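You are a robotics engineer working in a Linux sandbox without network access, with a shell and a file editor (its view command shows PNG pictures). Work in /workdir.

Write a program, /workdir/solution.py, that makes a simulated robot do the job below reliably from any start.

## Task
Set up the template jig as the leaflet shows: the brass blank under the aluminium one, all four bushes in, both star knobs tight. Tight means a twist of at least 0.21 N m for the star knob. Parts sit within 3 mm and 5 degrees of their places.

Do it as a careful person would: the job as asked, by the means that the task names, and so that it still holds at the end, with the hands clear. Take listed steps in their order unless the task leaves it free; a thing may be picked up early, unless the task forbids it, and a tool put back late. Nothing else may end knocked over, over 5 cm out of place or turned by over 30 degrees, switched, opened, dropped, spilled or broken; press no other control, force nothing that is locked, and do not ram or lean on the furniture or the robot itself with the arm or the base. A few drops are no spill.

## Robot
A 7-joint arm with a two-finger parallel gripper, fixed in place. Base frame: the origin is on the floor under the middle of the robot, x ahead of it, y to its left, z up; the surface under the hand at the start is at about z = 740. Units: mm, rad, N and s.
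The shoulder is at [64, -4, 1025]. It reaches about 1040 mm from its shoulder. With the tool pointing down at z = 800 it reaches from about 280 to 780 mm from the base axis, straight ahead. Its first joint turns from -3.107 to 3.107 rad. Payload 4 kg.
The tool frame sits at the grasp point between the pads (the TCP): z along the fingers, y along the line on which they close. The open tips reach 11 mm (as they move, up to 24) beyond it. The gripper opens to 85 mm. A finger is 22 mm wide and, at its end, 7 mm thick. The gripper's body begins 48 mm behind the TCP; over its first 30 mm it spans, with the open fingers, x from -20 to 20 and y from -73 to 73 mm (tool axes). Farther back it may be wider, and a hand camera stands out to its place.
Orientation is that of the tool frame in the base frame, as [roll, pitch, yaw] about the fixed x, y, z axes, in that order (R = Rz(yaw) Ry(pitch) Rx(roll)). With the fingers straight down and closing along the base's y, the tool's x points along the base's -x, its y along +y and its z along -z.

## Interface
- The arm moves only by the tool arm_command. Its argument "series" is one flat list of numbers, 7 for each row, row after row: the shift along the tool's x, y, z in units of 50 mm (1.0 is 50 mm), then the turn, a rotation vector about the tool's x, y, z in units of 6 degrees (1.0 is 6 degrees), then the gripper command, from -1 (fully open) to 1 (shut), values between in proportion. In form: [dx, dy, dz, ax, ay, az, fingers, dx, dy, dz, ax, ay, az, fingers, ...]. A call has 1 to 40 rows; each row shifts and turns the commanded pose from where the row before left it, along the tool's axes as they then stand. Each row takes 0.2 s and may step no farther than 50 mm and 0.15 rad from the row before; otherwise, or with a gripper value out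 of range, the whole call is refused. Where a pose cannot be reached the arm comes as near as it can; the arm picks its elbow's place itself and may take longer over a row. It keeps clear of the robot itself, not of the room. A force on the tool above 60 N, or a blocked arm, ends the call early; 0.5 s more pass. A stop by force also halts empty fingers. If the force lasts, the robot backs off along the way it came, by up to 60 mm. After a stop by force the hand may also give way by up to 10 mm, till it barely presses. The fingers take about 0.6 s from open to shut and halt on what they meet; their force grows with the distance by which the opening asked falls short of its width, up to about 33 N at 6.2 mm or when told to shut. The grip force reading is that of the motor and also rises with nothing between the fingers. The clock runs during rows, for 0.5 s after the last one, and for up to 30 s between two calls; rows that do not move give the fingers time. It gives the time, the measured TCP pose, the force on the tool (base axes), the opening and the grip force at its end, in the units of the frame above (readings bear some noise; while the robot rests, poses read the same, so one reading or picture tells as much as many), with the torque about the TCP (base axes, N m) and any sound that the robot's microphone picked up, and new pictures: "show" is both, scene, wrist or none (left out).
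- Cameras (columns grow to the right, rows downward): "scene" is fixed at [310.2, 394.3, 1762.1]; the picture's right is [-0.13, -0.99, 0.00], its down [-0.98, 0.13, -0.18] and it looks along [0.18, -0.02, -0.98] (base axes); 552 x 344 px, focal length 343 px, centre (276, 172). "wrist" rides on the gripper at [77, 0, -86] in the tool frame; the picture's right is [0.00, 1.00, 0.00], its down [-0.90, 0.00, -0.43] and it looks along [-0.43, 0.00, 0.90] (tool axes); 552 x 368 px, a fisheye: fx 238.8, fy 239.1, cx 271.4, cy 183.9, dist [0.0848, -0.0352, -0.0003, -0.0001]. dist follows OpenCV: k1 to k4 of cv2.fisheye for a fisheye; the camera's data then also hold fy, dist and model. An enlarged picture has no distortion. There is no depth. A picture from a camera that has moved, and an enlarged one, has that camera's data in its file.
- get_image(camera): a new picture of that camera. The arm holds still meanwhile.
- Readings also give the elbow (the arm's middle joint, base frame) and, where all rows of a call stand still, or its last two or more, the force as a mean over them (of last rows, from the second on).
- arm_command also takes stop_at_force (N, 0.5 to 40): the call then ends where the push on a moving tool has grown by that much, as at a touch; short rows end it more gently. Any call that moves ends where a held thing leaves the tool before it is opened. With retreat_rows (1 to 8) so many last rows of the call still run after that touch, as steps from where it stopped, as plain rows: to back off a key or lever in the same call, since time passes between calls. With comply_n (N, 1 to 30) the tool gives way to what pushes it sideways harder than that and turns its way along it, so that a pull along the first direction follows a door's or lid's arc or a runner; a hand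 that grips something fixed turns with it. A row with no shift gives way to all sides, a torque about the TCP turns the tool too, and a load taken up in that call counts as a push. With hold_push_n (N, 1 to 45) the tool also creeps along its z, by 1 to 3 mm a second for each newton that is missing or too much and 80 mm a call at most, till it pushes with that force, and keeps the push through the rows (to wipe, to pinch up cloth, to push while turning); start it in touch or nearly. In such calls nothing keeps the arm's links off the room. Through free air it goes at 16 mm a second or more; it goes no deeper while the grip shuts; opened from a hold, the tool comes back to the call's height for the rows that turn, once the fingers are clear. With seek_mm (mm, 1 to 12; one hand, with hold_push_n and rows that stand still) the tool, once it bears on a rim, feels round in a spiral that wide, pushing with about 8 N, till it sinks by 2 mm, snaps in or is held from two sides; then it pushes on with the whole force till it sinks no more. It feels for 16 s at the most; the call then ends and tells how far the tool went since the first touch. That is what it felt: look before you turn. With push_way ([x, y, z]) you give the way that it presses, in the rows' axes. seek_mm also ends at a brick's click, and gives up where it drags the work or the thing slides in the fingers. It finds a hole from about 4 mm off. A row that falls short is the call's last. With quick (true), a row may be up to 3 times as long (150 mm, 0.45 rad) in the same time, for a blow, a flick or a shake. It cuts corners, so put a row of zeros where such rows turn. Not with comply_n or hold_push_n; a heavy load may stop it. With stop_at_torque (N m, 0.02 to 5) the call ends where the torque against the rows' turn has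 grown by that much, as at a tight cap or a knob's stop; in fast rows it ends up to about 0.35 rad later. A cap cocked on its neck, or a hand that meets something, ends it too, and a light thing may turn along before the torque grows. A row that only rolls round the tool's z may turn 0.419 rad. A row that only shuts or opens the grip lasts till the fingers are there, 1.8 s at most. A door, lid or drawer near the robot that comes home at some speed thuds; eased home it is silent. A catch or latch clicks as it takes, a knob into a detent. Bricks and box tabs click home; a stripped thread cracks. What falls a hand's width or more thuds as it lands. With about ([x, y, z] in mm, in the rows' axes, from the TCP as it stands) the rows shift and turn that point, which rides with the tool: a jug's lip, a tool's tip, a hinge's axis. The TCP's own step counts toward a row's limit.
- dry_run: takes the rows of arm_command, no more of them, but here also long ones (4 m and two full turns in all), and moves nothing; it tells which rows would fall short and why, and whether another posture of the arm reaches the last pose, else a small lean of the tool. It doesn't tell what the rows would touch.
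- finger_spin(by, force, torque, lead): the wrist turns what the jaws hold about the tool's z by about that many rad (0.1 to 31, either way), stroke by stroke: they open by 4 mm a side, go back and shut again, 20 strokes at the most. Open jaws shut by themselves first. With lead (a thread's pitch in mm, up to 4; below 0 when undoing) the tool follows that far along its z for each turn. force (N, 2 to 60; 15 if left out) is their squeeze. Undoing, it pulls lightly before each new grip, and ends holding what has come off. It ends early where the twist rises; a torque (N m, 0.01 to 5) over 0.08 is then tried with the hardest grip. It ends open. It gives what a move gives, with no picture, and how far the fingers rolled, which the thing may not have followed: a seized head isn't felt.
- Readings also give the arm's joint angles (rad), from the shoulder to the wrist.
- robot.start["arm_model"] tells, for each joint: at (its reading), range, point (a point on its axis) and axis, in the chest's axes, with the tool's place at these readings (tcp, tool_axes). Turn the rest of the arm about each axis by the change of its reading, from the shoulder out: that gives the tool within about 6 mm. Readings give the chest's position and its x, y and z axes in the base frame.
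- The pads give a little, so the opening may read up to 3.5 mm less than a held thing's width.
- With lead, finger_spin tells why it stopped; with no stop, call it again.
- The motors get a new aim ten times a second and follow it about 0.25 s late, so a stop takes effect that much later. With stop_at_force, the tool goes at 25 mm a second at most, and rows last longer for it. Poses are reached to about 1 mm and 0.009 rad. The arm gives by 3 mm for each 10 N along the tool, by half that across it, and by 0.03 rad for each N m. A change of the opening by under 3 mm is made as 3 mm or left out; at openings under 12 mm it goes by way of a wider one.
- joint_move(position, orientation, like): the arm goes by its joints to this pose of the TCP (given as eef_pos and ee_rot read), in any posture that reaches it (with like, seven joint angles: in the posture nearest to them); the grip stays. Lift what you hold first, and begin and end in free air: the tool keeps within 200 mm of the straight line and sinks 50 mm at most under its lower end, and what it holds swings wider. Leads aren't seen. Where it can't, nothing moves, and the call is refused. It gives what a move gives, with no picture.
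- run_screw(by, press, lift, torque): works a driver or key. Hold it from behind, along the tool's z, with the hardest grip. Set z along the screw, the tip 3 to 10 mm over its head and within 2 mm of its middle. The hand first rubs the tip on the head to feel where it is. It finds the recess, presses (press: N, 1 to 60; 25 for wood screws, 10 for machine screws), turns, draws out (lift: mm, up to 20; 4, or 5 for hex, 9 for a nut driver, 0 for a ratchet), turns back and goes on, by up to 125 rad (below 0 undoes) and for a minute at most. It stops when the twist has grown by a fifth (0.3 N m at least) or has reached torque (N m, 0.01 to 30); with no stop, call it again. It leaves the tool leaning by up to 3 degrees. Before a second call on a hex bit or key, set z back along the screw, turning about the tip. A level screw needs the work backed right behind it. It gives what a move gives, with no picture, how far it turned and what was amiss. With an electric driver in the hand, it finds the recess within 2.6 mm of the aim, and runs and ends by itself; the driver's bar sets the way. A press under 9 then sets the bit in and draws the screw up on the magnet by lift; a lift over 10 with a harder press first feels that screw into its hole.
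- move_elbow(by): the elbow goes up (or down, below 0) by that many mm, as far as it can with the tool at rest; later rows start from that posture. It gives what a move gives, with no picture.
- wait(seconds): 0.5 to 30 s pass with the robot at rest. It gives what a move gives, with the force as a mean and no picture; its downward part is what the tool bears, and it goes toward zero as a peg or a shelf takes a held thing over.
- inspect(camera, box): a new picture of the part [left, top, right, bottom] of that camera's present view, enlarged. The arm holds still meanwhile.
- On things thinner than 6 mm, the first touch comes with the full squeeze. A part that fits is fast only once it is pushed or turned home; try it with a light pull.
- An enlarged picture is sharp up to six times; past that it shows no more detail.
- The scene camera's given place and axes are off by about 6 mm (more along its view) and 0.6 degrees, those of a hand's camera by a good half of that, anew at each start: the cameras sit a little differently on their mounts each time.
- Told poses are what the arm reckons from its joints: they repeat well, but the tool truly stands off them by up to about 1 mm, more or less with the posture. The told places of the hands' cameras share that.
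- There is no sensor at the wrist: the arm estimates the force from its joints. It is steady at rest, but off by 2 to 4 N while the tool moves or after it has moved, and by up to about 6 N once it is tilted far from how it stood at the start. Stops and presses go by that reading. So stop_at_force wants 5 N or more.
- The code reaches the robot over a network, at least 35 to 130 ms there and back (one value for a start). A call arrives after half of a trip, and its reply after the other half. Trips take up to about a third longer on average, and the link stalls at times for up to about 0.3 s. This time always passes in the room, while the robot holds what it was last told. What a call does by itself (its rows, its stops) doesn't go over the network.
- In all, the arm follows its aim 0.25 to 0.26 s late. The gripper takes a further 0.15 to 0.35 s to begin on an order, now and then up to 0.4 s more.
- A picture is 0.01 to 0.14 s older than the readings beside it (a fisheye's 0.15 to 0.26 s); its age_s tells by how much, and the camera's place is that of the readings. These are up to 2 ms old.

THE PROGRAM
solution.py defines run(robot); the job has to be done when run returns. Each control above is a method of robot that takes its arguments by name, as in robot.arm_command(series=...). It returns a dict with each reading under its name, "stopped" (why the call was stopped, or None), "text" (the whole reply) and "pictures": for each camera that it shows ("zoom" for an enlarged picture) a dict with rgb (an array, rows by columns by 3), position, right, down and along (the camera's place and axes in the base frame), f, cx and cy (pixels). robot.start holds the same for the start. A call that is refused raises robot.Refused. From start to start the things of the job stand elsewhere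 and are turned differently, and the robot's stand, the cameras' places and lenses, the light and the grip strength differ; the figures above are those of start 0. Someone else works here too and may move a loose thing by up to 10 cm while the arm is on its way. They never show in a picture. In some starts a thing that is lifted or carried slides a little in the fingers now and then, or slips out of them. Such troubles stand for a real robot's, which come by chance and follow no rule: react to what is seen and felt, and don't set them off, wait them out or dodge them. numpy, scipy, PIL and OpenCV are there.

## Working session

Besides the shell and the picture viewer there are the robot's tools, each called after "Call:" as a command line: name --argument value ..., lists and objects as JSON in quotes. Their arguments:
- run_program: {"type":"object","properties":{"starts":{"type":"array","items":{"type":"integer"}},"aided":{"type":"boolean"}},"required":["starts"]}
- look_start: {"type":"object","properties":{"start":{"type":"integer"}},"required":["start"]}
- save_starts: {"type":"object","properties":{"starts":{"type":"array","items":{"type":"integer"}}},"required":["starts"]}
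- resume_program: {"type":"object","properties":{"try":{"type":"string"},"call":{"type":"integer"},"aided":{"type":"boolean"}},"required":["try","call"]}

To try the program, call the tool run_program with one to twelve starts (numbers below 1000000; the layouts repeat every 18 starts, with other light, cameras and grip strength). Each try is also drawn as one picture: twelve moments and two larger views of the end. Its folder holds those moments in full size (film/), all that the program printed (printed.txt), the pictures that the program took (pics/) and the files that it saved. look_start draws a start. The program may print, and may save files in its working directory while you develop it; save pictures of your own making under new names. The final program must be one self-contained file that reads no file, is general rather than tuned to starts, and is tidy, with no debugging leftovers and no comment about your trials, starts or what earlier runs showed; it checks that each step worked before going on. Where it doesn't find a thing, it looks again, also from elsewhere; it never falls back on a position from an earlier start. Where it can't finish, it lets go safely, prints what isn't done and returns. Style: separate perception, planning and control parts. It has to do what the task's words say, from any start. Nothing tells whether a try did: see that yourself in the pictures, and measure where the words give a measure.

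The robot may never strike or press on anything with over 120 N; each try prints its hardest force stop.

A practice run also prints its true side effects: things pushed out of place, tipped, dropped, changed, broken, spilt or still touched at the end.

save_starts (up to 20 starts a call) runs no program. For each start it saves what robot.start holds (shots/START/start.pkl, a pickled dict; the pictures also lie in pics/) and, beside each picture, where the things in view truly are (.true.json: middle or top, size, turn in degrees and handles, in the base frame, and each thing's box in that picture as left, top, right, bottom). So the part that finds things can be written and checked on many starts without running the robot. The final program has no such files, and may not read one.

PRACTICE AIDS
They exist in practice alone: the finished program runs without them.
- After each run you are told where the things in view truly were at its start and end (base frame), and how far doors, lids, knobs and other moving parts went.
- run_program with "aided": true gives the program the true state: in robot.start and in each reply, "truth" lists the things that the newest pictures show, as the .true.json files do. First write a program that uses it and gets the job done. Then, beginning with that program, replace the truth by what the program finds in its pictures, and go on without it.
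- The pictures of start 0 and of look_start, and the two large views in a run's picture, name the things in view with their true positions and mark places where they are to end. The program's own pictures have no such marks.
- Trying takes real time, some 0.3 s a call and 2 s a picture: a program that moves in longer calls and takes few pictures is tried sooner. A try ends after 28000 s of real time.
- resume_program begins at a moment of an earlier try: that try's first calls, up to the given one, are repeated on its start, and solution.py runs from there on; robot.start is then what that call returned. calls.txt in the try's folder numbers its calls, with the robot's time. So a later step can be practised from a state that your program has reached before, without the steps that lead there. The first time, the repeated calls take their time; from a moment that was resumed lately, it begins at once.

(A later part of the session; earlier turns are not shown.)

```bash
cd /workdir; head -c 29000 src/4_control.py
```

```text
# ========================================================================================= control

TOUCH = 7.0         # N, at which a guarded move stops
PUSH = 13.0         # N, with which a part is pushed along its chamfers
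KNOB_TORQUE = 0.45  # N m; about twice what counts as tight
THREAD_LEAD = 1.25
MOTOR_STEP = np.repeat([1.0, 0.009], 3)  # how finely a pose is reached, in shift and in turn
TABLE_LEVEL = 740.0
ATTEMPTS = 20
SURVEY_SPOTS = ((-240, -110), (0, -110), (240, -110), (240, 150), (0, 150), (-240, 150))  # in the base's frame


class Arm:
    """The robot's controls, in terms of poses. Rows are steps from the commanded pose, the aim."""

    def __init__(self, robot):
        self.robot, self.reading, self.fingers = robot, robot.start, -1.0
        self.aim = self.pose
        self.lens = robot.start['pictures']['wrist']
        self.mount = inv(self.pose) @ camera_pose(self.lens)

    @property
    def pose(self):
        return pose(self.reading['eef_pos'], Rotation.from_euler('xyz', self.reading['ee_rot']).as_rotvec())

    @property
    def opening(self):
        return self.reading['opening']

    @property
    def twisted(self):
        """Whether the shoulder or the wrist has flipped over, which leaves the joints little range."""
        return np.abs(self.reading['joint angles'])[[2, 4]].max() > 1.75

    def follow(self, poses, still=0, **options):
        """Runs a row to each pose, then some that stand still. Tells why the arm stopped early, if it did."""
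        poses = list(poses)
        while poses or still:
            path, poses = [self.aim, *poses[:36]], poses[36:]
            steps = [inv(before) @ after for before, after in zip(path, path[1:])]
            rows = [[*step[:3, 3] / 50, *np.degrees(turn_of(step)) / 6, self.fingers] for step in steps]
            if not poses:
                rows, still = rows + [[0] * 6 + [self.fingers]] * still, 0
            self.reading = self.robot.arm_command(series=np.ravel(rows).tolist(), **options)
            self.aim = self.pose if self.reading['stopped'] else path[-1]
            if self.reading['stopped']:
                return self.reading['stopped']
        return None

    def go(self, goal):
        return self.follow(blend(self.aim, goal), still=2)

    def settle(self, within):
        """In free air: makes up for a drift of the aim, till the tool is within so many of the motors' steps of it."""
        goal = self.aim
        for _ in range(4):
            drift = inv(goal) @ self.pose
            steps = np.r_[drift[:3, 3], turn_of(drift)] / MOTOR_STEP
            if np.abs(steps).max() < within:
                return True
            made_up = (steps - np.clip(steps / 4, -0.25, 0.25)) * (np.abs(steps) > 0.55) * MOTOR_STEP
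            self.aim = goal @ pose(made_up[:3], made_up[3:])
            if self.go(goal):
                break
        self.aim = self.pose
        return False

    def slide(self, shift, force):
        """Goes slowly along a straight line, and stops at a touch."""
        start, count = self.aim, max(1, int(np.ceil(norm(shift) / 4)))
        return self.follow([pose(shift * (i + 1) / count) @ start for i in range(count)], 1, stop_at_force=force)

    def lower(self, depth, force=TOUCH):
        return self.slide(-depth * UP, force)

    def lift(self, height):
        return self.slide(height * UP, 2 * PUSH)

    def seek(self, radius):
        """Feels round for the hole that the held part has just missed."""
        self.follow([], 3, hold_push_n=10, seek_mm=radius, push_way=(-UP @ self.aim[:3, :3]).tolist())
        self.aim = self.pose

    def spin(self):
        """Turns the knob between the fingers some turns on. Tells whether it has come tight."""
        self.reading = self.robot.finger_spin(by=31, lead=THREAD_LEAD, torque=KNOB_TORQUE, force=20)
        self.aim = self.pose
        return 'twist' in (self.reading['stopped'] or '')

    def aim_fingers(self, opening):
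        """Sets the opening that the next move takes on its way."""
        self.fingers = float(np.clip(1 - 2 * opening / FULL_OPENING, -1, 1))

    def grip(self, opening):
        self.aim_fingers(opening)
        self.follow([], still=1)

    def unwind(self, goal):
        """Goes to a pose in free air, and into the plain posture with the elbow up."""
        plain = np.array([bearing(goal[:3, 3]), 0.5, 0, 1.5, 0, 1.1, swivel_of(goal)])
        angles = Rotation.from_matrix(goal[:3, :3]).as_euler('xyz')
        try:
            self.reading = self.robot.joint_move(position=goal[:3, 3].tolist(), orientation=angles.tolist(),
                                                 like=plain.tolist())
        except self.robot.Refused:
            self.aim = self.pose
            self.go(goal)
        else:
            self.aim = self.pose if self.reading['stopped'] else goal
            self.follow([], still=2)

    def view(self, picture):
        return View(picture, self.pose, self.mount, [hand_at(self.pose, self.opening)])

    def look(self):
        return self.view(self.robot.get_image(camera='wrist')['pictures']['wrist'])

    def zoom(self, points, margin=0.0):
        """An enlarged picture of some points and so many mm round them."""
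        seen = carry(inv(self.pose @ self.mount), points)
        pixels, size = lens(self.lens, seen), np.array(self.lens['rgb'].shape[1::-1])
        half = np.ptp(pixels, axis=0).max() / 2 + margin * self.lens['f'] / norm(seen, axis=1).mean()
        half = np.clip(half, 32, size.min() / 2)
        middle = np.clip((pixels.min(0) + pixels.max(0)) / 2, half, size - half)
        box = [int(edge) for edge in (*(middle - half), *(middle + half))]
        return self.view(self.robot.inspect(camera='wrist', box=box)['pictures']['zoom'])

    def scene(self):
        picture = self.robot.get_image(camera='scene')['pictures']['scene']
        return View(picture, camera_pose(picture), np.eye(4))


class Job:
    """What is known of the bench, and the steps of the job."""

    def __init__(self, robot):
        self.arm = Arm(robot)
        self.base = self.bench = self.ground = None
        self.held, self.transfer = None, None  # the part in the fingers, in the tool's frame, and its plan
        self.lost = {}                         # for a shape that is missing: where it was last, and likely poses
        self.shunned, self.choosy = [], True   # picks that have failed, and whether a detour for comfort is allowed
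        self.loose, self.fixtures, self.seated, self.tight = [], [], {}, set()

    # ---------------------------------------------------------------------------- getting about

    def things(self, without=None):
        return [thing for thing in (self.base, *self.fixtures, *self.seated.values(), *self.loose)
                if thing is not without]

    def terrain(self, without=None):
        return Terrain(self.ground, self.things(without))

    def cross_to(self, goal):
        """Goes to a pose, over all that stands on the bench. Tells whether it got there."""
        arm = self.arm
        points = hand_points(round(arm.opening), 0)
        if self.held:
            points = np.vstack([points, carry(self.held.pose, self.held.shape.shell)])
        arrived = not arm.follow(route(self.terrain(), arm.aim, goal, points), still=2) and arm.settle(1.3)
        self.check_hold()
        return arrived

    def travel(self, goal):
        if self.arm.twisted or not self.cross_to(goal):
            self.regain_posture()
            if not self.cross_to(goal):
                raise Setback('a move fell short')

    def check_hold(self):
        if self.held and self.arm.opening < self.transfer.grasp.width - 6:
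            shape, where = self.held.shape, carry(self.arm.pose, self.held.middle)
            self.lost[shape], self.held = (where, [self.transfer.start, self.transfer.goal]), None
            raise Setback(f'the {shape.name} slipped out of the fingers')

    def regain_posture(self):
        """Draws the hand back from the walls, and there undoes whatever twist the arm has got into."""
        home = drawn_in(bearing(self.base.middle), 430, -60)
        self.cross_to(pose(home[:3, 3], turn_of(self.arm.aim)))
        self.arm.unwind(home)

    # ------------------------------------------------------------------------ looking at the bench

    def find_base(self):
        arm = self.arm
        outward = bearing(arm.pose[:3, 3])
        for swing in (None, 0.0, 0.6, -0.6):
            if swing is not None:  # draw the arm out of the scene camera's way
                arm.unwind(drawn_in(outward + swing, 300, 50))
            view = arm.scene()
            guess = propose(view, BASE, np.r_[SHOULDER[:2], TABLE_LEVEL], 800, 1, step=3.0)[0]
            if not guess.seen:
                continue
            facing = yawed(bearing(guess.middle) - np.pi / 2)
            guess.pose = guess.nearest(facing)
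            above = aimed(guess.middle, 390, pose(turn=turn_of(guess.pose)) @ downward(np.pi / 2))
            arm.follow(blend(arm.aim, pose(above[:3, 3], turn_of(arm.aim))))
            arm.unwind(above)
            view = arm.look()
            guess = propose(view, BASE, guess.pose[:3, 3], 60, 1)[0]
            if guess.seen:
                guess.pose = guess.nearest(facing)
                self.base = refine([view], guess, [6, 6, 6, 0.002, 0.002, 0.05], 4, passes=(3, 2, 1))
                return view
        raise Unfinished('the base is nowhere to be seen')

    def calibrate(self):
        """Looks at the base from all sides, to learn how the camera sits on the hand, and where the walls are."""
        arm = self.arm
        wide, close = [self.find_base()], []
        level = pose(turn=turn_of(self.base.pose))
        for heading, pitch, distance, along in ((0.5, 0.6, 390, 0), (0.5, 0.2, 260, 0), (0, 0.05, 200, 40),
                                                (0, 0.65, 230, 0), (0.5, 0.7, 200, 0), (1, 0.05, 200, -40),
                                                (1, 0.55, 230, 0)):
            target = carry(self.base.pose, [along, 0, 16])
            if arm.follow(blend(arm.aim, aimed(target, distance, level @ downward(heading * np.pi, pitch))), still=3):
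                raise Unfinished('the arm cannot move freely over the base')
            if distance > 300:
                wide.append(arm.look())
            else:
                close.append(arm.zoom(self.base.outline, 10))
        arm.mount, self.base = calibrate(close, self.base)
        if not self.base.seen:
            raise Unfinished('the views of the base do not agree')
        self.bench = BenchMap(self.base.pose)
        for view in wide:
            view.mount = arm.mount
            self.bench.add(view)
        self.ground = Ground(self.bench, [])

    def overlook(self, spot, distance, radius, way=-UP):
        """An enlarged picture of the table round a spot, or None where the arm cannot look there."""
        tool = viewpoint(self.terrain(), spot, distance, way)
        if tool is None:
            return None
        self.arm.aim_fingers(FULL_OPENING)
        try:
            self.travel(tool)
        except Setback:
            return None
        return self.arm.zoom(spot[None], radius)

    def survey(self):
        """Finds the parts as they are laid out round the base."""
        sightings = []
        for x, y in SURVEY_SPOTS:
            spot = carry(self.base.pose, [x, y, 0])
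            view = self.overlook(spot, 340, 180)
            if view:
                self.bench.add(view)
                for shape in {HOLDER, THUMB_NUT, *(seat.shape for seat in SEATS)} - {PIN}:
                    sightings += detect(view, shape, spot + UP * shape.stands[0], 190)
        for thing in distinct(sightings, [self.base]):
            (self.fixtures if thing.shape in (HOLDER, THUMB_NUT) else self.loose).append(thing)
        for holder in [thing for thing in self.fixtures if thing.shape is HOLDER][:1]:
            self.loose += [Thing(PIN, holder.pose @ pose((side * SOCKET_X, 0, 4)), holder.score) for side in SIDES]
        self.fixtures += [Thing(BATTENS, raised(part.pose, -BATTEN_HEIGHT)) for part in self.loose
                          if part.shape in PLATES]
        self.ground = Ground(self.bench, self.things())

    def examine(self, shape, spot, hints, ignored):
        """Looks at a spot from three sides for a part of a shape, however it lies. Tells whether it is there."""
        ways = [carry(yawed(bearing(spot) + side * 2 * np.pi / 3) @ pitched(-0.55), -UP) for side in (-1, 0, 1)]
        views = [view for way in ways if (view := self.overlook(spot, 175 + shape.radius, shape.span + 35, way))]
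        things, terrain = self.things(), self.terrain()
        fresh_views = [view.beyond(things, self.ground.frame, ignored) for view in views]
        found = identify(views, fresh_views, shape, spot, hints, things) if views else []
        resting = [refine(views, terrain.settled(part), ON_LEVEL, 2, things) for part in found]
        for part in found + resting:
            part.score = borne_out(views, part, things)
        part = max(filter(terrain.bears, found + resting), key=lambda part: part.score + 0.05 * (part in resting),
                   default=None)
        if part is None or not part.seen:
            return False
        neighbours = [other for other in self.loose if norm(other.middle - spot) < shape.span + 25]
        self.loose.append(Thing(shape, terrain.eased(part), part.score))
        for other in neighbours:  # the part may have knocked them aside as it fell
            if other.shape not in PLATES and borne_out(views, other, self.things(other)) < 0.3:
                self.miss(other, other.middle)
        return True

    def leads(self, shape, near, hints):
        """Where to examine for a missing part, with the hints that apply there and what to ignore.

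        First come the hints, then whatever looks like the part or has turned up since the survey, then all else.
        """
        def unexplained(view, spot, ignored, count):
            places = novelties(view.beyond(self.things(), self.ground.frame, ignored), shape, spot, count)
            return [(self.terrain().perch(view.eye, place), [], ignored) for place in places]

        walls = self.ground.walls
        surveyed = walls | ~self.ground.table
        for hint in hints:
            if norm((hint[:3, 3] - near)[:2]) < 60:
                yield Thing(shape, hint).middle, [hint], surveyed
        spots = [carry(self.base.pose, [x, y, 0]) for x, y in product((-300, -100, 100, 300), (-160, 20, 200))]
        views = []
        for foot in [np.r_[near[:2], self.base.pose[2, 3]], *sorted(spots, key=lambda spot: norm(spot - near))]:
            spot = foot + 10 * UP
            view = self.overlook(spot, 270, 140)
            if view:
                views.append((view, spot))
                upright = [part for rise in shape.stands for part in detect(view, shape, foot + rise * UP, 140)]
                for part in distinct(upright, self.things()):
                    yield part.middle, [part.pose], surveyed
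                yield from unexplained(view, spot, surveyed, 2)
        for view, spot in views:
            yield from unexplained(view, spot, walls, 4)

    def search(self, shape):
        examined = []
        for spot, hints, ignored in self.leads(shape, *self.lost.pop(shape, (self.base.middle, []))):
            if all(norm(spot - earlier) > 15 + shape.span / 4 for earlier in examined):
                if self.examine(shape, spot, hints, ignored):
                    return
                examined.append(spot)

    # -------------------------------------------------------------------------------- moving a part

    def choose(self, shape):
        """The loose part of a shape that is nearest to the base; first looks for any that is missing."""
        def known():
            return sorted((part for part in self.loose if part.shape is shape), key=lambda part: -part.score)

        needed = sum(seat.shape is shape and seat not in self.seated for seat in SEATS)
        if len(known()) < needed:
            self.search(shape)
        if not known():
            raise Unfinished(f'no {shape.name} is to be found')
        return min(known()[:needed], key=lambda part: norm(part.middle - self.base.middle))

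    def plan(self, part, goal):
        """How to move a part on. For one that cannot be gripped where it lies, room is made instead."""
        transfer = plan_transfer(self.terrain(part), part, goal, self.shunned, self.choosy)
        if transfer:
            return transfer
        for other in bystanders(part, self.loose):
            if plan_transfer(self.terrain(other), other, None, self.shunned, False):
                self.move(other, None)
                raise Setback(f'a {other.shape.name} had to be taken out of the way')
        self.push(part)
        raise Setback(f'the {part.shape.name} had to be pushed into the open')

    def push(self, part):
        push = Stranded(self.terrain(part), part).best_push(self.shunned)
        if push is None:
            raise Unfinished(f'the {part.shape.name} lies where the hand cannot get at it')
        self.shunned.append(push.tool)
        if self.reach_down(push.tool, push.opening, 2.3 if part.shape.thin else -0.7):
            self.arm.slide(push.stroke, PUSH)
        self.arm.lift(30)
        self.miss(part, part.middle + (self.arm.pose - push.tool)[:3, 3] * [1, 1, 0])

    def miss(self, part, near):
        self.loose.remove(part)
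        self.lost[part.shape] = near, []

    def sight(self, part, transfer):
        """Makes sure of a part's place from just before it."""
        grasp = transfer.grasp
        lookout = transfer.pick @ pose((0, 0, -45 - part.shape.radius / 2))
        points = hand_points(grasp.width, grasp.play)
        self.arm.aim_fingers(grasp.width + 2 * grasp.play)
        self.travel(raised(lookout, np.clip(self.terrain().rises(lookout[None], points)[0, 0] + 10, 0, 40)))
        seen = refine([self.arm.zoom(part.outline, 15)], part, ON_LEVEL, 8, self.things(part))
        if seen.score < min(part.shape.sure, 0.75 * part.score):
            self.miss(part, part.middle)
            raise Setback(f'the {part.shape.name} is not where it was seen')
        part.pose = self.terrain(part).eased(seen)

    def reach_down(self, tool, opening, beyond=0.0):
        """Brings the fingers gently down to a pose, or on till they touch. Tells whether they got there."""
        arm = self.arm
        lowest = carry(tool, hand_points(round(opening), 0))[:, 2].min() - self.base.pose[2, 3]
        height = max(KNOB.height + 6 - lowest, 28)
        arm.aim_fingers(opening)
        self.travel(raised(tool, height))
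        arm.lower(height + beyond)
        return arm.pose[2, 3] - tool[2, 3] < 2.5

    def pick(self, part, transfer):
        arm, grasp = self.arm, transfer.grasp
        opening = grasp.width + 2 * grasp.play
        clearance = -self.terrain(part).rises(transfer.pick[None], hand_points(grasp.width, grasp.play))[0, 0]
        if self.reach_down(transfer.pick, opening, 7 * (part.shape.thin and clearance < 3)):
            arm.grip(0)
            if abs(arm.opening - grasp.width) < 3.5:
                in_tool = inv(arm.pose) @ transfer.start
                in_tool[1, 3] = inv(grasp.tool)[1, 3]  # the jaws centre what they take
                self.loose.remove(part)
                self.held, self.transfer = Thing(part.shape, in_tool), transfer
                arm.lift(20)
                self.check_hold()
                return
            arm.grip(opening)
        self.shunned.append(transfer.pick)
        arm.lift(30)
        raise Setback(f'the fingers did not close on the {part.shape.name}')

    def line_up(self, goal, height, guide):
        """Hovers at a height over a goal and looks at the held part and at what is to guide it.

        Gives the tool's pose that would have the part at its goal, and that goal as it was seen.
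        """
        arm, shape = self.arm, self.held.shape
        self.travel(raised(goal, height) @ inv(self.held.pose))
        outline = np.vstack([carry(at, shape.rims[0]) for at in (goal, arm.pose @ self.held.pose)])
        view = arm.zoom(outline, 30 if shape.radius < 30 else 15)
        seen = in_fingers(view, self.held)
        if seen.score > 0.5:
            self.held = seen
        if guide:
            others = [Thing(shape, arm.pose @ self.held.pose), *self.things(guide)]
            shown = refine([view], guide, [0.5, 0.5, 0.1, 0.0005, 0.0005, 0.003], 2, others)
            if shown.score > 0.25:
                goal = shown.pose @ inv(guide.pose) @ goal
        return goal @ inv(self.held.pose), goal

    def place(self, goal, short, guide=None):
        """Puts the held part at its goal, or within `short` over it, lets go and rises. Gives it as expected."""
        arm, shape = self.arm, self.held.shape
        entry = max(self.terrain().rises(goal[None], shape.surface)[0, 0], 0)
        fitted = entry > 6  # whether it has to be threaded into or onto something
        slack = min(short + 2.5, entry - 3) if fitted else short + 4
        for attempt in range(4):
            tool, seen = self.line_up(goal, entry + 16, guide)
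            arm.go(raised(tool, entry + 4))
            arm.settle(0.65 if fitted else 1.3)
            arm.lower(entry + 5.5, PUSH if fitted and shape not in PLATES else TOUCH)
            self.check_hold()
            if fitted and arm.pose[2, 3] - tool[2, 3] > slack and (attempt or shape not in PLATES):
                arm.seek(2 + attempt)
                self.check_hold()
            if arm.pose[2, 3] - tool[2, 3] <= slack:
                arm.grip(self.transfer.grasp.width + 2 * FINGER_PLAY[1])
                self.held = None
                arm.lift(25)
                return Thing(shape, seen)
            arm.lift(tool[2, 3] + entry + 10 - arm.pose[2, 3])
            self.check_hold()
        raise Setback(f'the {shape.name} does not go down')

    def look_back(self, expected):
        """Backs away from a part that has just been let go, and finds how it stands."""
        arm = self.arm
        arm.aim_fingers(min(arm.opening + 20, FULL_OPENING))
        arm.go(raised(arm.aim, 20) @ pose((0, 0, -15)))
        view = arm.zoom(expected.outline, 20)
        part = refine([view], expected, [1, 1, 2, 0.02, 0.02, 0.08], 4, self.things())
        if not (part.seen and fits(part, expected.pose)):
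            self.lost[part.shape] = expected.middle, [expected.pose]
            raise Setback(f'the {part.shape.name} did not stay as it was put')
        self.loose.append(refine([view], expected, ON_LEVEL, 3, self.things()))
        return self.loose[-1]

    def put_back(self):
        self.shunned.append(self.transfer.pick)
        self.look_back(self.place(self.transfer.start, 0))

    def move(self, part, goal, guide=None):
        """Takes a part to a goal, or to a free spot on the way there. Gives it as it stands afterwards."""
        self.sight(part, self.plan(part, goal))
        transfer = self.plan(part, goal)
        self.pick(part, transfer)
        self.choosy &= transfer.final
        return self.look_back(self.place(transfer.goal, transfer.short, guide if transfer.final else None))

    def target(self, seat):
        """Where a seat truly is, and the thing that it is part of: the bushes go by the template."""
        if seat.shape in (SMALL_BUSH, LARGE_BUSH):
            under = next(under for under in SEATS if under.shape is TEMPLATE)
            return self.seated[under].pose @ inv(under.pose) @ seat.pose, self.seated[under]
        return self.base.pose @ seat.pose, self.base

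    def fill(self, seat):
        """Brings a part to a seat."""
        goal, guide = self.target(seat)
        self.shunned, self.choosy = [], True
        for _ in range(ATTEMPTS):
            try:
                if self.held:
                    self.put_back()
                part = self.choose(seat.shape)
                if not fits(part, goal):
                    part = self.move(part, goal, guide)
                if fits(part, goal):
                    self.loose.remove(part)
                    at = np.r_[part.middle[:2], goal[2, 3]]
                    self.seated[seat] = Thing(seat.shape, pose(at, UP * heading_of(part.nearest(goal))))
                    return
            except Setback as setback:
                print(f'Trying again: {setback}.')
        raise Unfinished(f'the {seat.shape.name} would not go into its place')

    # ------------------------------------------------------------------------------------ the job

    def tighten(self, seat):
        """Spins a knob down its stud until it is tight, and sees that it has come down on the clamp."""
        arm = self.arm
        down = raised(self.base.pose @ seat.pose, -KNOB_TRAVEL)
        for _ in range(3):
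            tool = spinning_pose(self.seated[seat])
            twisted = self.reach_down(tool, 44) and any(arm.spin() for _ in range(4))
            arm.grip(44)
            arm.lift(25)
            knob = self.knob_at(down)
            self.regain_posture()
            if knob.seen:
                self.seated[seat] = knob
                if twisted and fits(knob, down):
                    self.tight.add(seat)
                    return
        raise Unfinished('a star knob does not come tight')

    def knob_at(self, down):
        """A knob on its stud, at whatever height and turn it stands."""
        arm = self.arm
        arm.aim_fingers(FULL_OPENING)
        arm.go(raised(arm.aim, 30))
        view = arm.zoom(carry(down, KNOB.rims[0]), 25)
        tries = [Thing(KNOB, raised(down @ yawed(turn), rise))
                 for rise in (0, KNOB_TRAVEL / 2, KNOB_TRAVEL) for turn in np.arange(6) * np.pi / 18]
        others = [thing for thing in self.things() if thing.shape is not KNOB]
        return max((refine([view], knob, [0.5, 0.5, 2, 0.005, 0.005, 0.1], 2, others) for knob in tries),
                   key=lambda knob: knob.score)

    def assemble(self):
        self.calibrate()
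        self.survey()
        for seat in SEATS:
            self.fill(seat)
            if seat.shape is KNOB:
                self.tighten(seat)

    def withdraw(self):
        """Puts down what is held, and takes the hand clear."""
        arm = self.arm
        if self.held:
            try:
                self.place(self.transfer.start, 0)
            except Setback:
                arm.lower(60)
        self.held = None
        arm.grip(min(arm.opening + 10, FULL_OPENING))
        arm.lift(max(TABLE_LEVEL + 180 - arm.pose[2, 3], 1))

    def undone(self):
        return ([f'{seat.shape.name} not in place' for seat in SEATS if seat not in self.seated]
                + ['star knob not tight' for seat in SEATS if seat.shape is KNOB and seat not in self.tight])


def run(robot):
    job = Job(robot)
    try:
        job.assemble()
    except (Unfinished, Setback, robot.Refused) as trouble:
        print(f'Stopping: {trouble}.')
    job.withdraw()
    print('Not done: ' + '; '.join(job.undone()) if job.undone() else 'The jig is set up and both knobs are tight.')
```

```bash
cd /workdir; tail -c +29001 src/4_control.py; cat dev/trace.py; cat dev/wrap.py
```

```text
_TR=open('trace.txt','w') if 'FAKE' not in globals() else sys.stdout
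_print=print
def _p(*a): _print(f'#{_n()}',*a,file=_TR,flush=True)
def print(*a):
    _print(*a)
    if 'FAKE' not in globals(): _p(*a)
def _hook(cls, name, show):
    f = getattr(cls, name)
    def g(self, *a, **k):
        out = f(self, *a, **k)
        try: show(self, out, *a, **k)
        except Exception as e: _p('hook', name, repr(e))
        return out
    setattr(cls, name, g)
def _n(): return len(REC.log) - 1 if 'REC' in globals() else FAKE.i
def _d(v): return np.round(np.degrees(v), 1)
_hook(Job, 'calibrate', lambda s, o: _p('base', s.base.pose[:3, 3], _d(turn_of(s.base.pose))[2], round(s.base.score, 2)))
_hook(Job, 'survey', lambda s, o: _p('survey', ' '.join(f'{t.shape.name[:5]}:{t.score:.2f}' for t in s.loose + s.fixtures if t.score)))
_hook(Job, 'plan', lambda s, t, p, g: setattr(s,'_plan',f'{p.shape.name} at {p.middle} tilt {_d(p.tilt)} cost {t.cost:.1f} lean {_d(lean_of(t.pick))}/{_d(lean_of(t.goal @ t.grasp.tool))} play {t.grasp.play} short {t.short:.1f} {"" if t.final else "ASIDE"}'))
_pick=Job.pick
def _pk2(s,p,t): _p('PICK',s._plan,'sight',s._sight); _pick(s,p,t)
Job.pick=_pk2
_LAST=(None,Thing(PIN,np.eye(4))); _ref=refine
def refine(*a,**k):
    global _LAST
    _LAST=(a[1],_ref(*a,**k)); return _LAST[1]
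_hook(Job,'sight',lambda s,o,p,t: setattr(s,'_sight',f'{_LAST[1].score:.2f}'))
_hook(Job, 'look_back', lambda s, o, e: _p(f'  back {o.score:.2f} off {o.middle - e.middle} {_d(turn_of(o.pose @ inv(e.pose)))}'))
def _lu(s,o,g,h,guide): s.arm._g=o[0]; _p(f'  hand {_INF} guide {_LAST[1].score:.2f} {(o[1][:3, 3] - g[:3, 3])[:2]}')
_hook(Job, 'line_up', _lu)
_hook(Job, 'knob_at', lambda s, o, d: _p(f'  knob {o.score:.2f} off {o.pose[:3, 3] - d[:3, 3]}'))
_bo=borne_out; _BO=[]
def borne_out(v,t,o): _BO.append(_bo(v,t,o)); return _BO[-1]
def _ex(s,o,shape,spot,hints,ign):
    t=s.loose[-1] if o else None; _p(f'  examine {shape.name} {spot.round()} h{len(hints)} ->',f'{t.middle} {t.score:.2f} tilt {_d(t.tilt)}' if o else f'none {max(_BO,default=0):.2f}'); _BO.clear()
_hook(Job,'examine',_ex)
_hook(Job, 'overlook', lambda s, o, sp,d,r,w=None: d==270 and _p('  overlook',sp.round(),o is not None))
_hook(Job, 'miss', lambda s, o, p, n: _p('  miss',p.shape.name,p.middle.round(),f'{_LAST[1].score:.2f}'))
_hook(Arm, 'slide', lambda s, o, sl, f: norm(sl[:2])>1 and _p('  wipe',sl,s.pose[:3,3],s.reading['force'],(o or '')[:20]))
_hook(Arm, 'lift', lambda s, o, h: o and _p('  lower lift',o[:40],s.reading['force']))
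_inf = in_fingers
def in_fingers(view, e):
    global _INF
    o = _inf(view, e); _INF=f'{o.score:.2f} off {o.middle - e.middle} {_d(turn_of(o.pose @ inv(e.pose)))}'; return o
def _low(s, o, depth, force=7):
    if depth>0 and getattr(s,'_g',None) is not None: _p(f'  down {(s.pose - s._g)[:3, 3]} of {depth:.1f} F {s.reading["force"]} {(o or "")[11:18]}'); s._g2=s._g; s._g=None
    elif o: _p(f'  lower {depth:.1f} {o[:50]} F {s.reading["force"]}')
_hook(Arm, 'lower', _low)
_hook(Arm, 'seek', lambda s,o,r: _p(f'  seek {(s.pose - s._g2)[:3, 3]} {str(s.reading["stopped"])[18:40]} t {s.reading["t"]}'))
_hook(Arm, 'spin', lambda s,o: _p(f'  spin {s.pose[:3, 3]} {s.reading.get("fingers rolled")} {str(s.reading["stopped"])[:50]}'))
_TN={PIN:'locating pin',BOARD:'brown backing board',BRASS_BLANK:'brass blank',ALUMINIUM_BLANK:'long aluminium blank',TEMPLATE:'red drill template',LARGE_BUSH:'large drill bush',SMALL_BUSH:'small drill bush',SPACER:'blue heel spacer',CLAMP:'strap clamp',KNOB:'star knob'}
def _truth(s,o,shape):
    log=(REC if 'REC' in globals() else FAKE).log[:_n()+1]; T={}
    for e in log[s._n0:]:
        for t in e[2].get('truth') or []:
            if t['name']==_TN[shape]: T[tuple(t['centre'])]=(t['centre'],t['tilt'],t['yaw'])
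    _p('  searched; truth',list(T.values()))
_sr=Job.search
def _sr2(s,shape): s._n0=_n()+1; _sr(s,shape)
Job.search=_sr2
_hook(Job,'search',_truth)
_rp=Job.regain_posture
def _rp2(s): q=s.arm.reading['joint angles']; _rp(s); _p('  regain',np.array(q),'->',np.array(s.arm.reading['joint angles']))
Job.regain_posture=_rp2


# ---------------------------------------------------------------- dev wrapper (not in the final file)
import pickle as _pk, time as _time, traceback as _tb
np.set_printoptions(precision=2, suppress=True, linewidth=200)
_run = run
class _Rec:
    def __init__(s, robot):
        s.r = robot; s.start = robot.start; s.Refused = robot.Refused; s.log = [('start', {}, dict(robot.start))]
    def __getattr__(s, name):
        f = getattr(s.r, name)
        def call(**kw):
            try: out = f(**kw)
            except s.r.Refused as e:
                s.log.append((name, kw, {'refused': str(e)})); raise
            s.log.append((name, kw, dict(out))); return out
        return call
def run(robot):
    global REC
    REC = rec = _Rec(robot); t0 = _time.time(); c0 = _time.process_time()
    try: _run(rec)
    except Exception: print(_tb.format_exc()[-900:])
    finally:
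        _pk.dump(rec.log, open('log.pkl', 'wb'))
        print('calls', len(rec.log), 'real', round(_time.time() - t0), 'cpu', round(_time.process_time() - c0))
```

```bash
cd /workdir; cat dev/rp.py; cat dev/st.py; cat dev/mkres.py; cat dev/ed.py; grep -n "" runs/045_start136/trace.txt | tail -45 | cut -c1-220
```

```text
"""offline replay helpers"""
import sys,pickle,time,json,glob
SRC=''.join(open(f).read() for f in sorted(glob.glob('/workdir/src/[1-4]_*.py')))
open('/tmp/all.py','w').write(SRC); exec(compile(SRC,'/tmp/all.py','exec'))
np.set_printoptions(precision=2,suppress=True,linewidth=200)
class End(BaseException): pass
class Fake:
    class Refused(Exception): pass
    def __init__(s,d):
        s.log=pickle.load(open(f'/workdir/runs/{d}/log.pkl','rb')); s.start=s.log[0][2]; s.i=0
    def __getattr__(s,name):
        def call(**kw):
            s.i+=1
            if s.i>=len(s.log): raise End('log ended')
            n,k,out=s.log[s.i]
            if n!=name: raise End(f'diverged at {s.i}: {name} vs {n}')
            if 'refused' in out: raise s.Refused(out['refused'])
            return out
        return call
NAMES={'locating pin':PIN,'brown backing board':BOARD,'brass blank':BRASS_BLANK,'long aluminium blank':ALUMINIUM_BLANK,'red drill template':TEMPLATE,'large drill bush':LARGE_BUSH,'small drill bush':SMALL_BUSH,'blue heel spacer':SPACER,'strap clamp':CLAMP,'star knob':KNOB}
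def truth(n):
    T={}
    for f in glob.glob(f'/workdir/shots/{n%18}/pics/*.true.json'):
        for t in json.load(open(f))['things']:
            if t['name'] in NAMES: T[(t['name'],*t['centre'])]=Thing(NAMES[t['name']],pose((*t['centre'][:2],t['foot_top_z'][0]),(0,0,np.radians(t['yaw']))))
    return list(T.values())
def overlay(view,things,sc=1,others=()):
    im=cv2.resize(view.rgb[...,::-1],None,fx=sc,fy=sc)
    for t in things:
        tr=Trace(view,t,others)
        for u in tr.pixels(inv(view.camera)@t.pose): cv2.circle(im,tuple(np.clip(((u+.5)*sc-.5)*16,-1e6,1e6).astype(int)),10,(0,255,0),-1,cv2.LINE_AA,4)
    return im
def tile(ims,n,out='/workdir/dev/a.png',size=None):
    if size: ims=[cv2.resize(i,(size,size*i.shape[0]//i.shape[1]),interpolation=cv2.INTER_AREA) for i in ims]
    H=max(i.shape[0] for i in ims);W=max(i.shape[1] for i in ims)
    ims=[np.pad(i,((0,H-i.shape[0]),(0,W-i.shape[1]),(0,0))) for i in ims]
    while len(ims)%n: ims.append(np.zeros_like(ims[0]))
    cv2.imwrite(out,np.vstack([np.hstack(ims[i*n:i*n+n]) for i in range(len(ims)//n)]))
VIEWS=[]
_v=Arm.view
def _view(s,p): VIEWS.append(_v(s,p)); return VIEWS[-1]
Arm.view=_view
def mapimg(job):
    g=job.ground; T=job.terrain(); im=np.zeros(g.walls.shape+(3,),np.uint8)
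    im[g.table]=(150,100,60); im[g.walls]=(60,60,160); im[T.heights>0]=(255,255,255); return im[::-1].copy()
def crop(v,t,things,sz=400,m=1.4,others=()):
    c=v.project(t.middle[None])[0]; h=v.scale(t.middle)*max(t.shape.radius,t.shape.height/2)*m; sc=sz/2/h
    im=cv2.warpAffine(v.rgb[...,::-1],np.array([[sc,0,sz/2-c[0]*sc],[0,sc,sz/2-c[1]*sc]]),(sz,sz),flags=cv2.INTER_CUBIC)
    im=(255*(im/255.)**0.6).astype(np.uint8)
    for t,col in things:
        for u in Trace(v,t,others).pixels(inv(v.camera)@t.pose): cv2.circle(im,tuple(np.clip(((u-c)*sc+sz/2)*16,-1e6,1e6).astype(int)),14,col,-1,cv2.LINE_AA,4)
    return im
SHAPES={s.name:s for s in (PIN,HOLDER,LARGE_BUSH,SMALL_BUSH,SPACER,CLAMP,KNOB,BOARD,BRASS_BLANK,ALUMINIUM_BLANK,TEMPLATE,BASE)}
SHAPES.update({s.name:s for s in (BATTENS,THUMB_NUT)})
def state(run):
    S=pickle.load(open(f'/workdir/dev/state/{run}.pkl','rb')); F=Fake(run.split('.')[0]); job=Job(F); un=lambda t:Thing(SHAPES[t[0]],t[1],t[2])
    job.base=un(S['base']); job.loose=[un(t) for t in S['loose']]; job.fixtures=[un(t) for t in S['fixtures']]; job.seated={SEATS[i]:un(t) for i,t in S['seated'].items()}
    job.bench=BenchMap(job.base.pose); job.bench.bare=S['bare']; job.ground=Ground.__new__(Ground); job.ground.__dict__.update(S['ground']); g2=Ground(job.bench,[]); job.ground.backdrop=g2.backdrop; job.ground.from_walls=g2.from_walls; job.ground.table|=Ground(job.bench,[job.base,*job.fixtures]).table; job.arm.mount=S['mount']; job.log=F.log
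    return job
def view_at(job,i):
    k=i
    while 'eef_pos' not in job.log[k][2]: k-=1
    job.arm.reading=job.log[k][2]
    return job.arm.view(list(job.log[i][2]['pictures'].values())[0])
# replay a run with the source that made it, and pickle the job's state at the end (or at a call).  usage: run [call]
import sys,os
src=open('/workdir/dev/rp.py').read()
sol=f'/workdir/runs/{sys.argv[1]}/solution.py'
src=src.replace("open('/tmp/all.py','w')",f"SRC=open('{sol}').read().split('# ---------------------------------------------------------------- dev wrapper')[0]; open('/tmp/all.py','w')")
exec(src)
_S=open(sol).read()
if '# fault injection' in _S: _p=lambda *a:None; exec(_S[_S.index('# fault injection'):])
FAKE=Fake(sys.argv[1]); job=Job(FAKE)
if len(sys.argv)>2: FAKE.log=FAKE.log[:int(sys.argv[2])+1]
try: job.assemble()
except (End,Unfinished,Setback) as e: print(e,FAKE.i)
pk=lambda t:(t.shape.name,t.pose,t.score)
S=dict(base=pk(job.base),loose=[pk(t) for t in job.loose],fixtures=[pk(t) for t in job.fixtures],seated={SEATS.index(s):pk(t) for s,t in job.seated.items()},
  bare=job.bench.bare,ground=dict(job.ground.__dict__),mount=job.arm.mount,i=FAKE.i)
pickle.dump(S,open(f'/workdir/dev/state/{sys.argv[1]}.pkl','wb'))
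# builds a solution.py that goes on from a saved state (dev/state/RUN.pkl).  usage: RUN 'python run on job first' [extra files]
import sys,pickle,zlib,base64,subprocess
run=sys.argv[1]; S=pickle.load(open(f'/workdir/dev/state/{run}.pkl','rb')); S['lens']=pickle.load(open(f'/workdir/runs/{run}/log.pkl','rb'))[0][2]['pictures']['wrist']
S['lens']['rgb']=S['lens']['rgb']*0+int(S['lens']['rgb'].mean())
subprocess.run(['/workdir/dev/build.sh',' '.join(['dev/trace.py']+sys.argv[3:])])
open('/workdir/solution.py','a').write(f'''
import zlib,base64
_S=_pk.loads(zlib.decompress(base64.b64decode({base64.b64encode(zlib.compress(pickle.dumps(S),9))!r})))
_SH={{s.name:s for s in (PIN,HOLDER,LARGE_BUSH,SMALL_BUSH,SPACER,CLAMP,KNOB,*PLATES,BASE,BATTENS,THUMB_NUT)}}
def _ainit(s,robot):
    s.robot,s.reading=robot,robot.start; s.aim=s.pose; s.aim_fingers(s.opening); s.lens=_S['lens']; s.mount=_S['mount']
Arm.__init__=_ainit
def _asm(job):
    un=lambda t:Thing(_SH[t[0]],t[1],t[2])
    job.base=un(_S['base']); job.loose=[un(t) for t in _S['loose']]; job.fixtures=[un(t) for t in _S['fixtures']]; job.seated={{SEATS[i]:un(t) for i,t in _S['seated'].items()}}
    job.ground=Ground.__new__(Ground); job.ground.__dict__.update(_S['ground']); job.ground.from_walls=cv2.distanceTransform((~job.ground.walls).astype(np.uint8), cv2.DIST_L2, 5); last=16
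    {sys.argv[2]}
    for seat in SEATS[:last]:
        if seat not in job.seated:
            job.fill(seat)
            if seat.shape is KNOB: job.tighten(seat)
Job.assemble=_asm
''')
def edit(f,*pairs):
    p='/workdir/src/'+{1:'1_models.py',2:'2_perception.py',3:'3_planning.py',4:'4_control.py'}[f]; s=open(p).read()
    for a,b in zip(pairs[::2],pairs[1::2]):
        assert s.count(a)==1,(s.count(a),a)
        s=s.replace(a,b)
    open(p,'w').write(s)
def swap(f,start,end,new):
    p='/workdir/src/'+{1:'1_models.py',2:'2_perception.py',3:'3_planning.py',4:'4_control.py'}[f]; s=open(p).read()
    assert s.count(start)==1,(s.count(start),start)
    i=s.index(start); j=s.index(end,i+1) if end else len(s)
    open(p,'w').write(s[:i]+new+s[j:])
135:#513   examine star knob [203. 270. 752.] h0 -> none 0.24
136:#516   overlook [521. 160. 750.] True
137:#522   examine star knob [531. 297. 777.] h0 -> none 0.40
138:#528   examine star knob [525. 257. 788.] h0 -> none 0.30
139:#530   overlook [701. 160. 750.] True
140:#537   examine star knob [838.  51. 752.] h0 -> none 0.00
141:#543   examine star knob [811.  55. 749.] h0 -> none 0.00
142:#546   overlook [341. 160. 750.] True
143:#552   examine star knob [201. 143. 752.] h0 -> none 0.39
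144:#559   examine star knob [201.  99. 752.] h0 -> none 0.32
145:#561   overlook [521. -40. 750.] True
146:#568   examine star knob [ 476. -107.  752.] h0 -> none 0.43
147:#574   examine star knob [ 514. -108.  752.] h0 -> none 0.33
148:#576   overlook [701. -40. 750.] True
149:#582   examine star knob [ 620. -193.  757.] h0 -> none 0.29
150:#588   examine star knob [ 629. -108.  758.] h0 -> none 0.33
151:#591   overlook [341. -40. 750.] True
152:#598   examine star knob [202.  17. 752.] h0 -> none 0.35
153:#605   examine star knob [557. 489. 762.] h0 -> none 0.39
154:#611   examine star knob [498. 408. 753.] h0 -> none 0.35
155:#617   examine star knob [562. 469. 752.] h0 -> none 0.32
156:#623   examine star knob [561. 553. 752.] h0 -> none 0.00
157:#629   examine star knob [526. 498. 773.] h0 -> none 0.29
158:#636   examine star knob [744. 476. 785.] h0 -> none 0.34
159:#642   examine star knob [548. 330. 767.] h0 -> none 0.22
160:#649   examine star knob [171. 573. 758.] h0 -> none 0.46
161:#655   examine star knob [193. 524. 753.] h0 -> none 0.27
162:#661   examine star knob [199. 455. 752.] h0 -> none 0.32
163:#667   examine star knob [195. 425. 758.] h0 -> none 0.33
164:#674   examine star knob [137. 344. 758.] h0 -> none 0.45
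165:#681   examine star knob [531. 229. 777.] h0 -> none 0.29
166:#688   examine star knob [552. 152. 752.] h0 -> none 0.33
167:#694   examine star knob [865.  47. 750.] h0 -> none 0.00
168:#700   examine star knob [187. 196. 752.] h0 -> none 0.31
169:#706   examine star knob [ 492. -143.  758.] h0 -> none 0.37
170:#712   examine star knob [ 623. -141.  755.] h0 -> none 0.00
171:#718   examine star knob [ 486. -188.  758.] h0 -> none 0.36
172:#724   examine star knob [ 567. -176.  755.] h0 -> none 0.34
173:#731   examine star knob [ 673. -145.  758.] h0 -> none 0.27
174:#737   examine star knob [ 662. -108.  758.] h0 -> none 0.32
175:#743   examine star knob [ 470. -140.  753.] h0 -> none 0.42
176:#743   searched; truth []
177:#743 Stopping: no star knob is to be found.
178:#745 Not done: star knob not in place; star knob not tight
179:#745 calls 746 real 2711 cpu 1059
```

```bash
cd /workdir; grep -n "" runs/045_start130/trace.txt | sed -n 1,120p | cut -c1-200 | awk -F: '{n=$2; sub(/ .*/,"",n); sub(/#/,"",n); if (n+0>=110 && n+0<=260) print}'
```

```text
25:#111   back 0.78 off [ 0.43 -0.23 -0.1 ] [-0.2  0.  -0.1]
26:#113 PICK aluminium blank at [658.2    4.82 753.52] tilt 0.2 cost 0.8 lean 0.2/0.0 play 6.0 short 4.3  sight 0.89
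27:#121 DROP aluminium blank 6 14 [588.1 118.6 842.8]
28:#121 Trying again: the aluminium blank slipped out of the fingers.
29:#123   overlook [588. 118. 750.] True
30:#129   examine aluminium blank [618.  64. 751.] h0 -> [618.77  73.18 758.72] 0.81 tilt 10.2
31:#129   searched; truth []
32:#131 PICK aluminium blank at [618.8   73.55 758.32] tilt 10.2 cost 1.4 lean 10.2/0.0 play 6.0 short 2.8  sight 0.89
33:#137   hand 0.79 off [ 0.77 -0.03 -3.93] [-11.9  -6.9  -0.5] guide 0.14 [0. 0.]
34:#140   down [ 0.88  0.21 15.9 ] of 30.0 F [2.0, -0.6, 3.7] row 6: 
35:#143   hand 0.82 off [-0.01 -0.   -0.13] [-0.1  0.2 -0. ] guide 0.17 [0. 0.]
36:#145   down [-0.51 -0.05 16.53] of 30.0 F [0.2, 0.5, 2.9] row 6: 
37:#146   seek [ 0.49  2.15 15.33]  t 347.4
38:#150   hand 0.83 off [-0.01  0.01  0.02] [-0.1  0.1 -0. ] guide 0.15 [0. 0.]
39:#153   down [ 0.57 -0.17 16.41] of 30.0 F [0.1, 0.9, 3.5] row 6: 
40:#154   seek [ 3.67  1.53 12.91]  t 372.9
41:#158   hand 0.82 off [-0.19  0.04 -0.03] [-0.2 -0.   0.4] guide 0.15 [0. 0.]
42:#162   down [ 1.19 -0.25 16.01] of 30.0 F [0.6, -1.0, 2.8] row 6: 
43:#163   seek [ 3.99  2.85 13.81] it sank and bears agai t 393.9
44:#164 Trying again: the aluminium blank does not go down.
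45:#166   hand 0.85 off [ 0.04 -0.   -0.17] [-0.1 -0.1  0. ] guide 0.25 [0. 0.]
46:#168   down [0.81 0.59 4.64] of 5.7 F [-0.2, 0.2, 3.7] row 3: 
47:#171   hand 0.86 off [ 0.01 -0.01 -0.07] [-0.1 -0.  -0. ] guide 0.25 [0. 0.]
48:#173   down [0.12 0.2  4.71] of 5.7 F [-0.9, 0.1, 3.9] row 3: 
49:#176   hand 0.85 off [-0.01 -0.01 -0.01] [-0.1  0.  -0. ] guide 0.26 [0. 0.]
50:#178   down [-0.4   0.09  4.73] of 5.7 F [1.0, -2.0, 3.1] row 3: 
51:#181   hand 0.86 off [ 0.01 -0.01 -0.04] [-0.1 -0.  -0. ] guide 0.26 [0. 0.]
52:#183   down [-0.61  0.4   4.87] of 5.7 F [0.8, -0.7, 4.2] row 3: 
53:#184 Trying again: the aluminium blank does not go down.
54:#186   hand 0.86 off [-0.01  0.   -0.01] [-0.1  0.  -0. ] guide 0.17 [0. 0.]
55:#188   down [-0.52  0.08  4.88] of 5.7 F [1.3, -0.3, 3.4] row 3: 
56:#191   hand 0.85 off [-0.   -0.01 -0.02] [-0.1  0.  -0. ] guide 0.25 [0. 0.]
57:#193   down [-0.43  0.08  5.11] of 5.7 F [-0.8, 1.1, 4.8] row 3: 
58:#196   hand 0.86 off [ 0.01 -0.01 -0.02] [-0.1 -0.  -0. ] guide 0.26 [0. 0.]
59:#198   down [ 0.26 -0.11  4.93] of 5.7 F [1.7, -0.8, 3.7] row 3: 
60:#201   hand 0.87 off [-0.01 -0.    0.03] [-0.1  0.  -0. ] guide 0.18 [0. 0.]
61:#203   down [0.74 0.29 5.11] of 5.7 F [0.9, -0.9, 3.7] row 3: 
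62:#204 Trying again: the aluminium blank does not go down.
63:#206   hand 0.75 off [0.06 0.4  0.16] [-0.3  0.6 -0.2] guide 0.18 [0. 0.]
64:#208   down [-0.01 -0.14  4.82] of 5.7 F [0.7, -1.9, 3.9] row 3: 
65:#211   hand 0.69 off [0.15 0.3  0.5 ] [-0.1  0.3 -0. ] guide 0.17 [0. 0.]
66:#213   down [ 0.25 -0.19  4.36] of 5.7 F [0.2, -1.5, 2.5] row 3: 
67:#216   hand 0.67 off [-0.02 -0.02  0.15] [-0.1  0.2 -0. ] guide 0.13 [0. 0.]
68:#218   down [0.26 0.38 4.23] of 5.7 F [-0.7, 0.3, 3.5] row 3: 
69:#221   hand 0.67 off [-0.01  0.01 -0.03] [-0.1  0.1 -0. ] guide 0.08 [0. 0.]
70:#223   down [ 0.16 -0.05  4.15] of 5.7 F [1.3, -1.4, 3.8] row 3: 
71:#224 Trying again: the aluminium blank does not go down.
72:#226   hand 0.68 off [ 0.01 -0.   -0.01] [-0.1  0.  -0. ] guide 0.06 [0. 0.]
73:#228   down [0.74 0.65 4.17] of 5.7 F [0.7, -0.4, 1.5] row 3: 
74:#231   hand 0.67 off [-0.02 -0.01  0.01] [-0.1  0.  -0. ] guide 0.13 [0. 0.]
75:#233   down [-0.48  0.53  4.36] of 5.7 F [-0.2, -0.7, 3.6] row 3: 
76:#236   hand 0.68 off [ 0.01 -0.01 -0.06] [-0.1  0.  -0. ] guide 0.06 [0. 0.]
77:#238   down [0.32 0.04 4.32] of 5.7 F [0.9, -0.5, 3.2] row 3: 
78:#241   hand 0.68 off [ 0.   -0.01 -0.02] [-0.1  0.  -0. ] guide 0.05 [0. 0.]
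79:#243   down [-0.09  0.23  4.35] of 5.7 F [-0.2, 0.9, 4.0] row 3: 
80:#244 Trying again: the aluminium blank does not go down.
81:#246   hand 0.67 off [ 0.01 -0.02 -0.  ] [-0.1  0.  -0. ] guide 0.12 [0. 0.]
82:#248   down [-0.73  0.14  4.57] of 5.7 F [0.2, -2.0, 3.2] row 3: 
83:#251   hand 0.68 off [-0.02 -0.02  0.  ] [-0.1  0.  -0. ] guide 0.07 [0. 0.]
84:#253   down [ 0.33 -0.09  4.28] of 5.7 F [0.4, -0.1, 3.6] row 3: 
85:#256   hand 0.68 off [ 0.01 -0.   -0.05] [-0.1  0.  -0. ] guide 0.08 [0. 0.]
86:#258   down [0.94 0.31 4.63] of 5.7 F [-0.9, 0.2, 2.5] row 3: 
```

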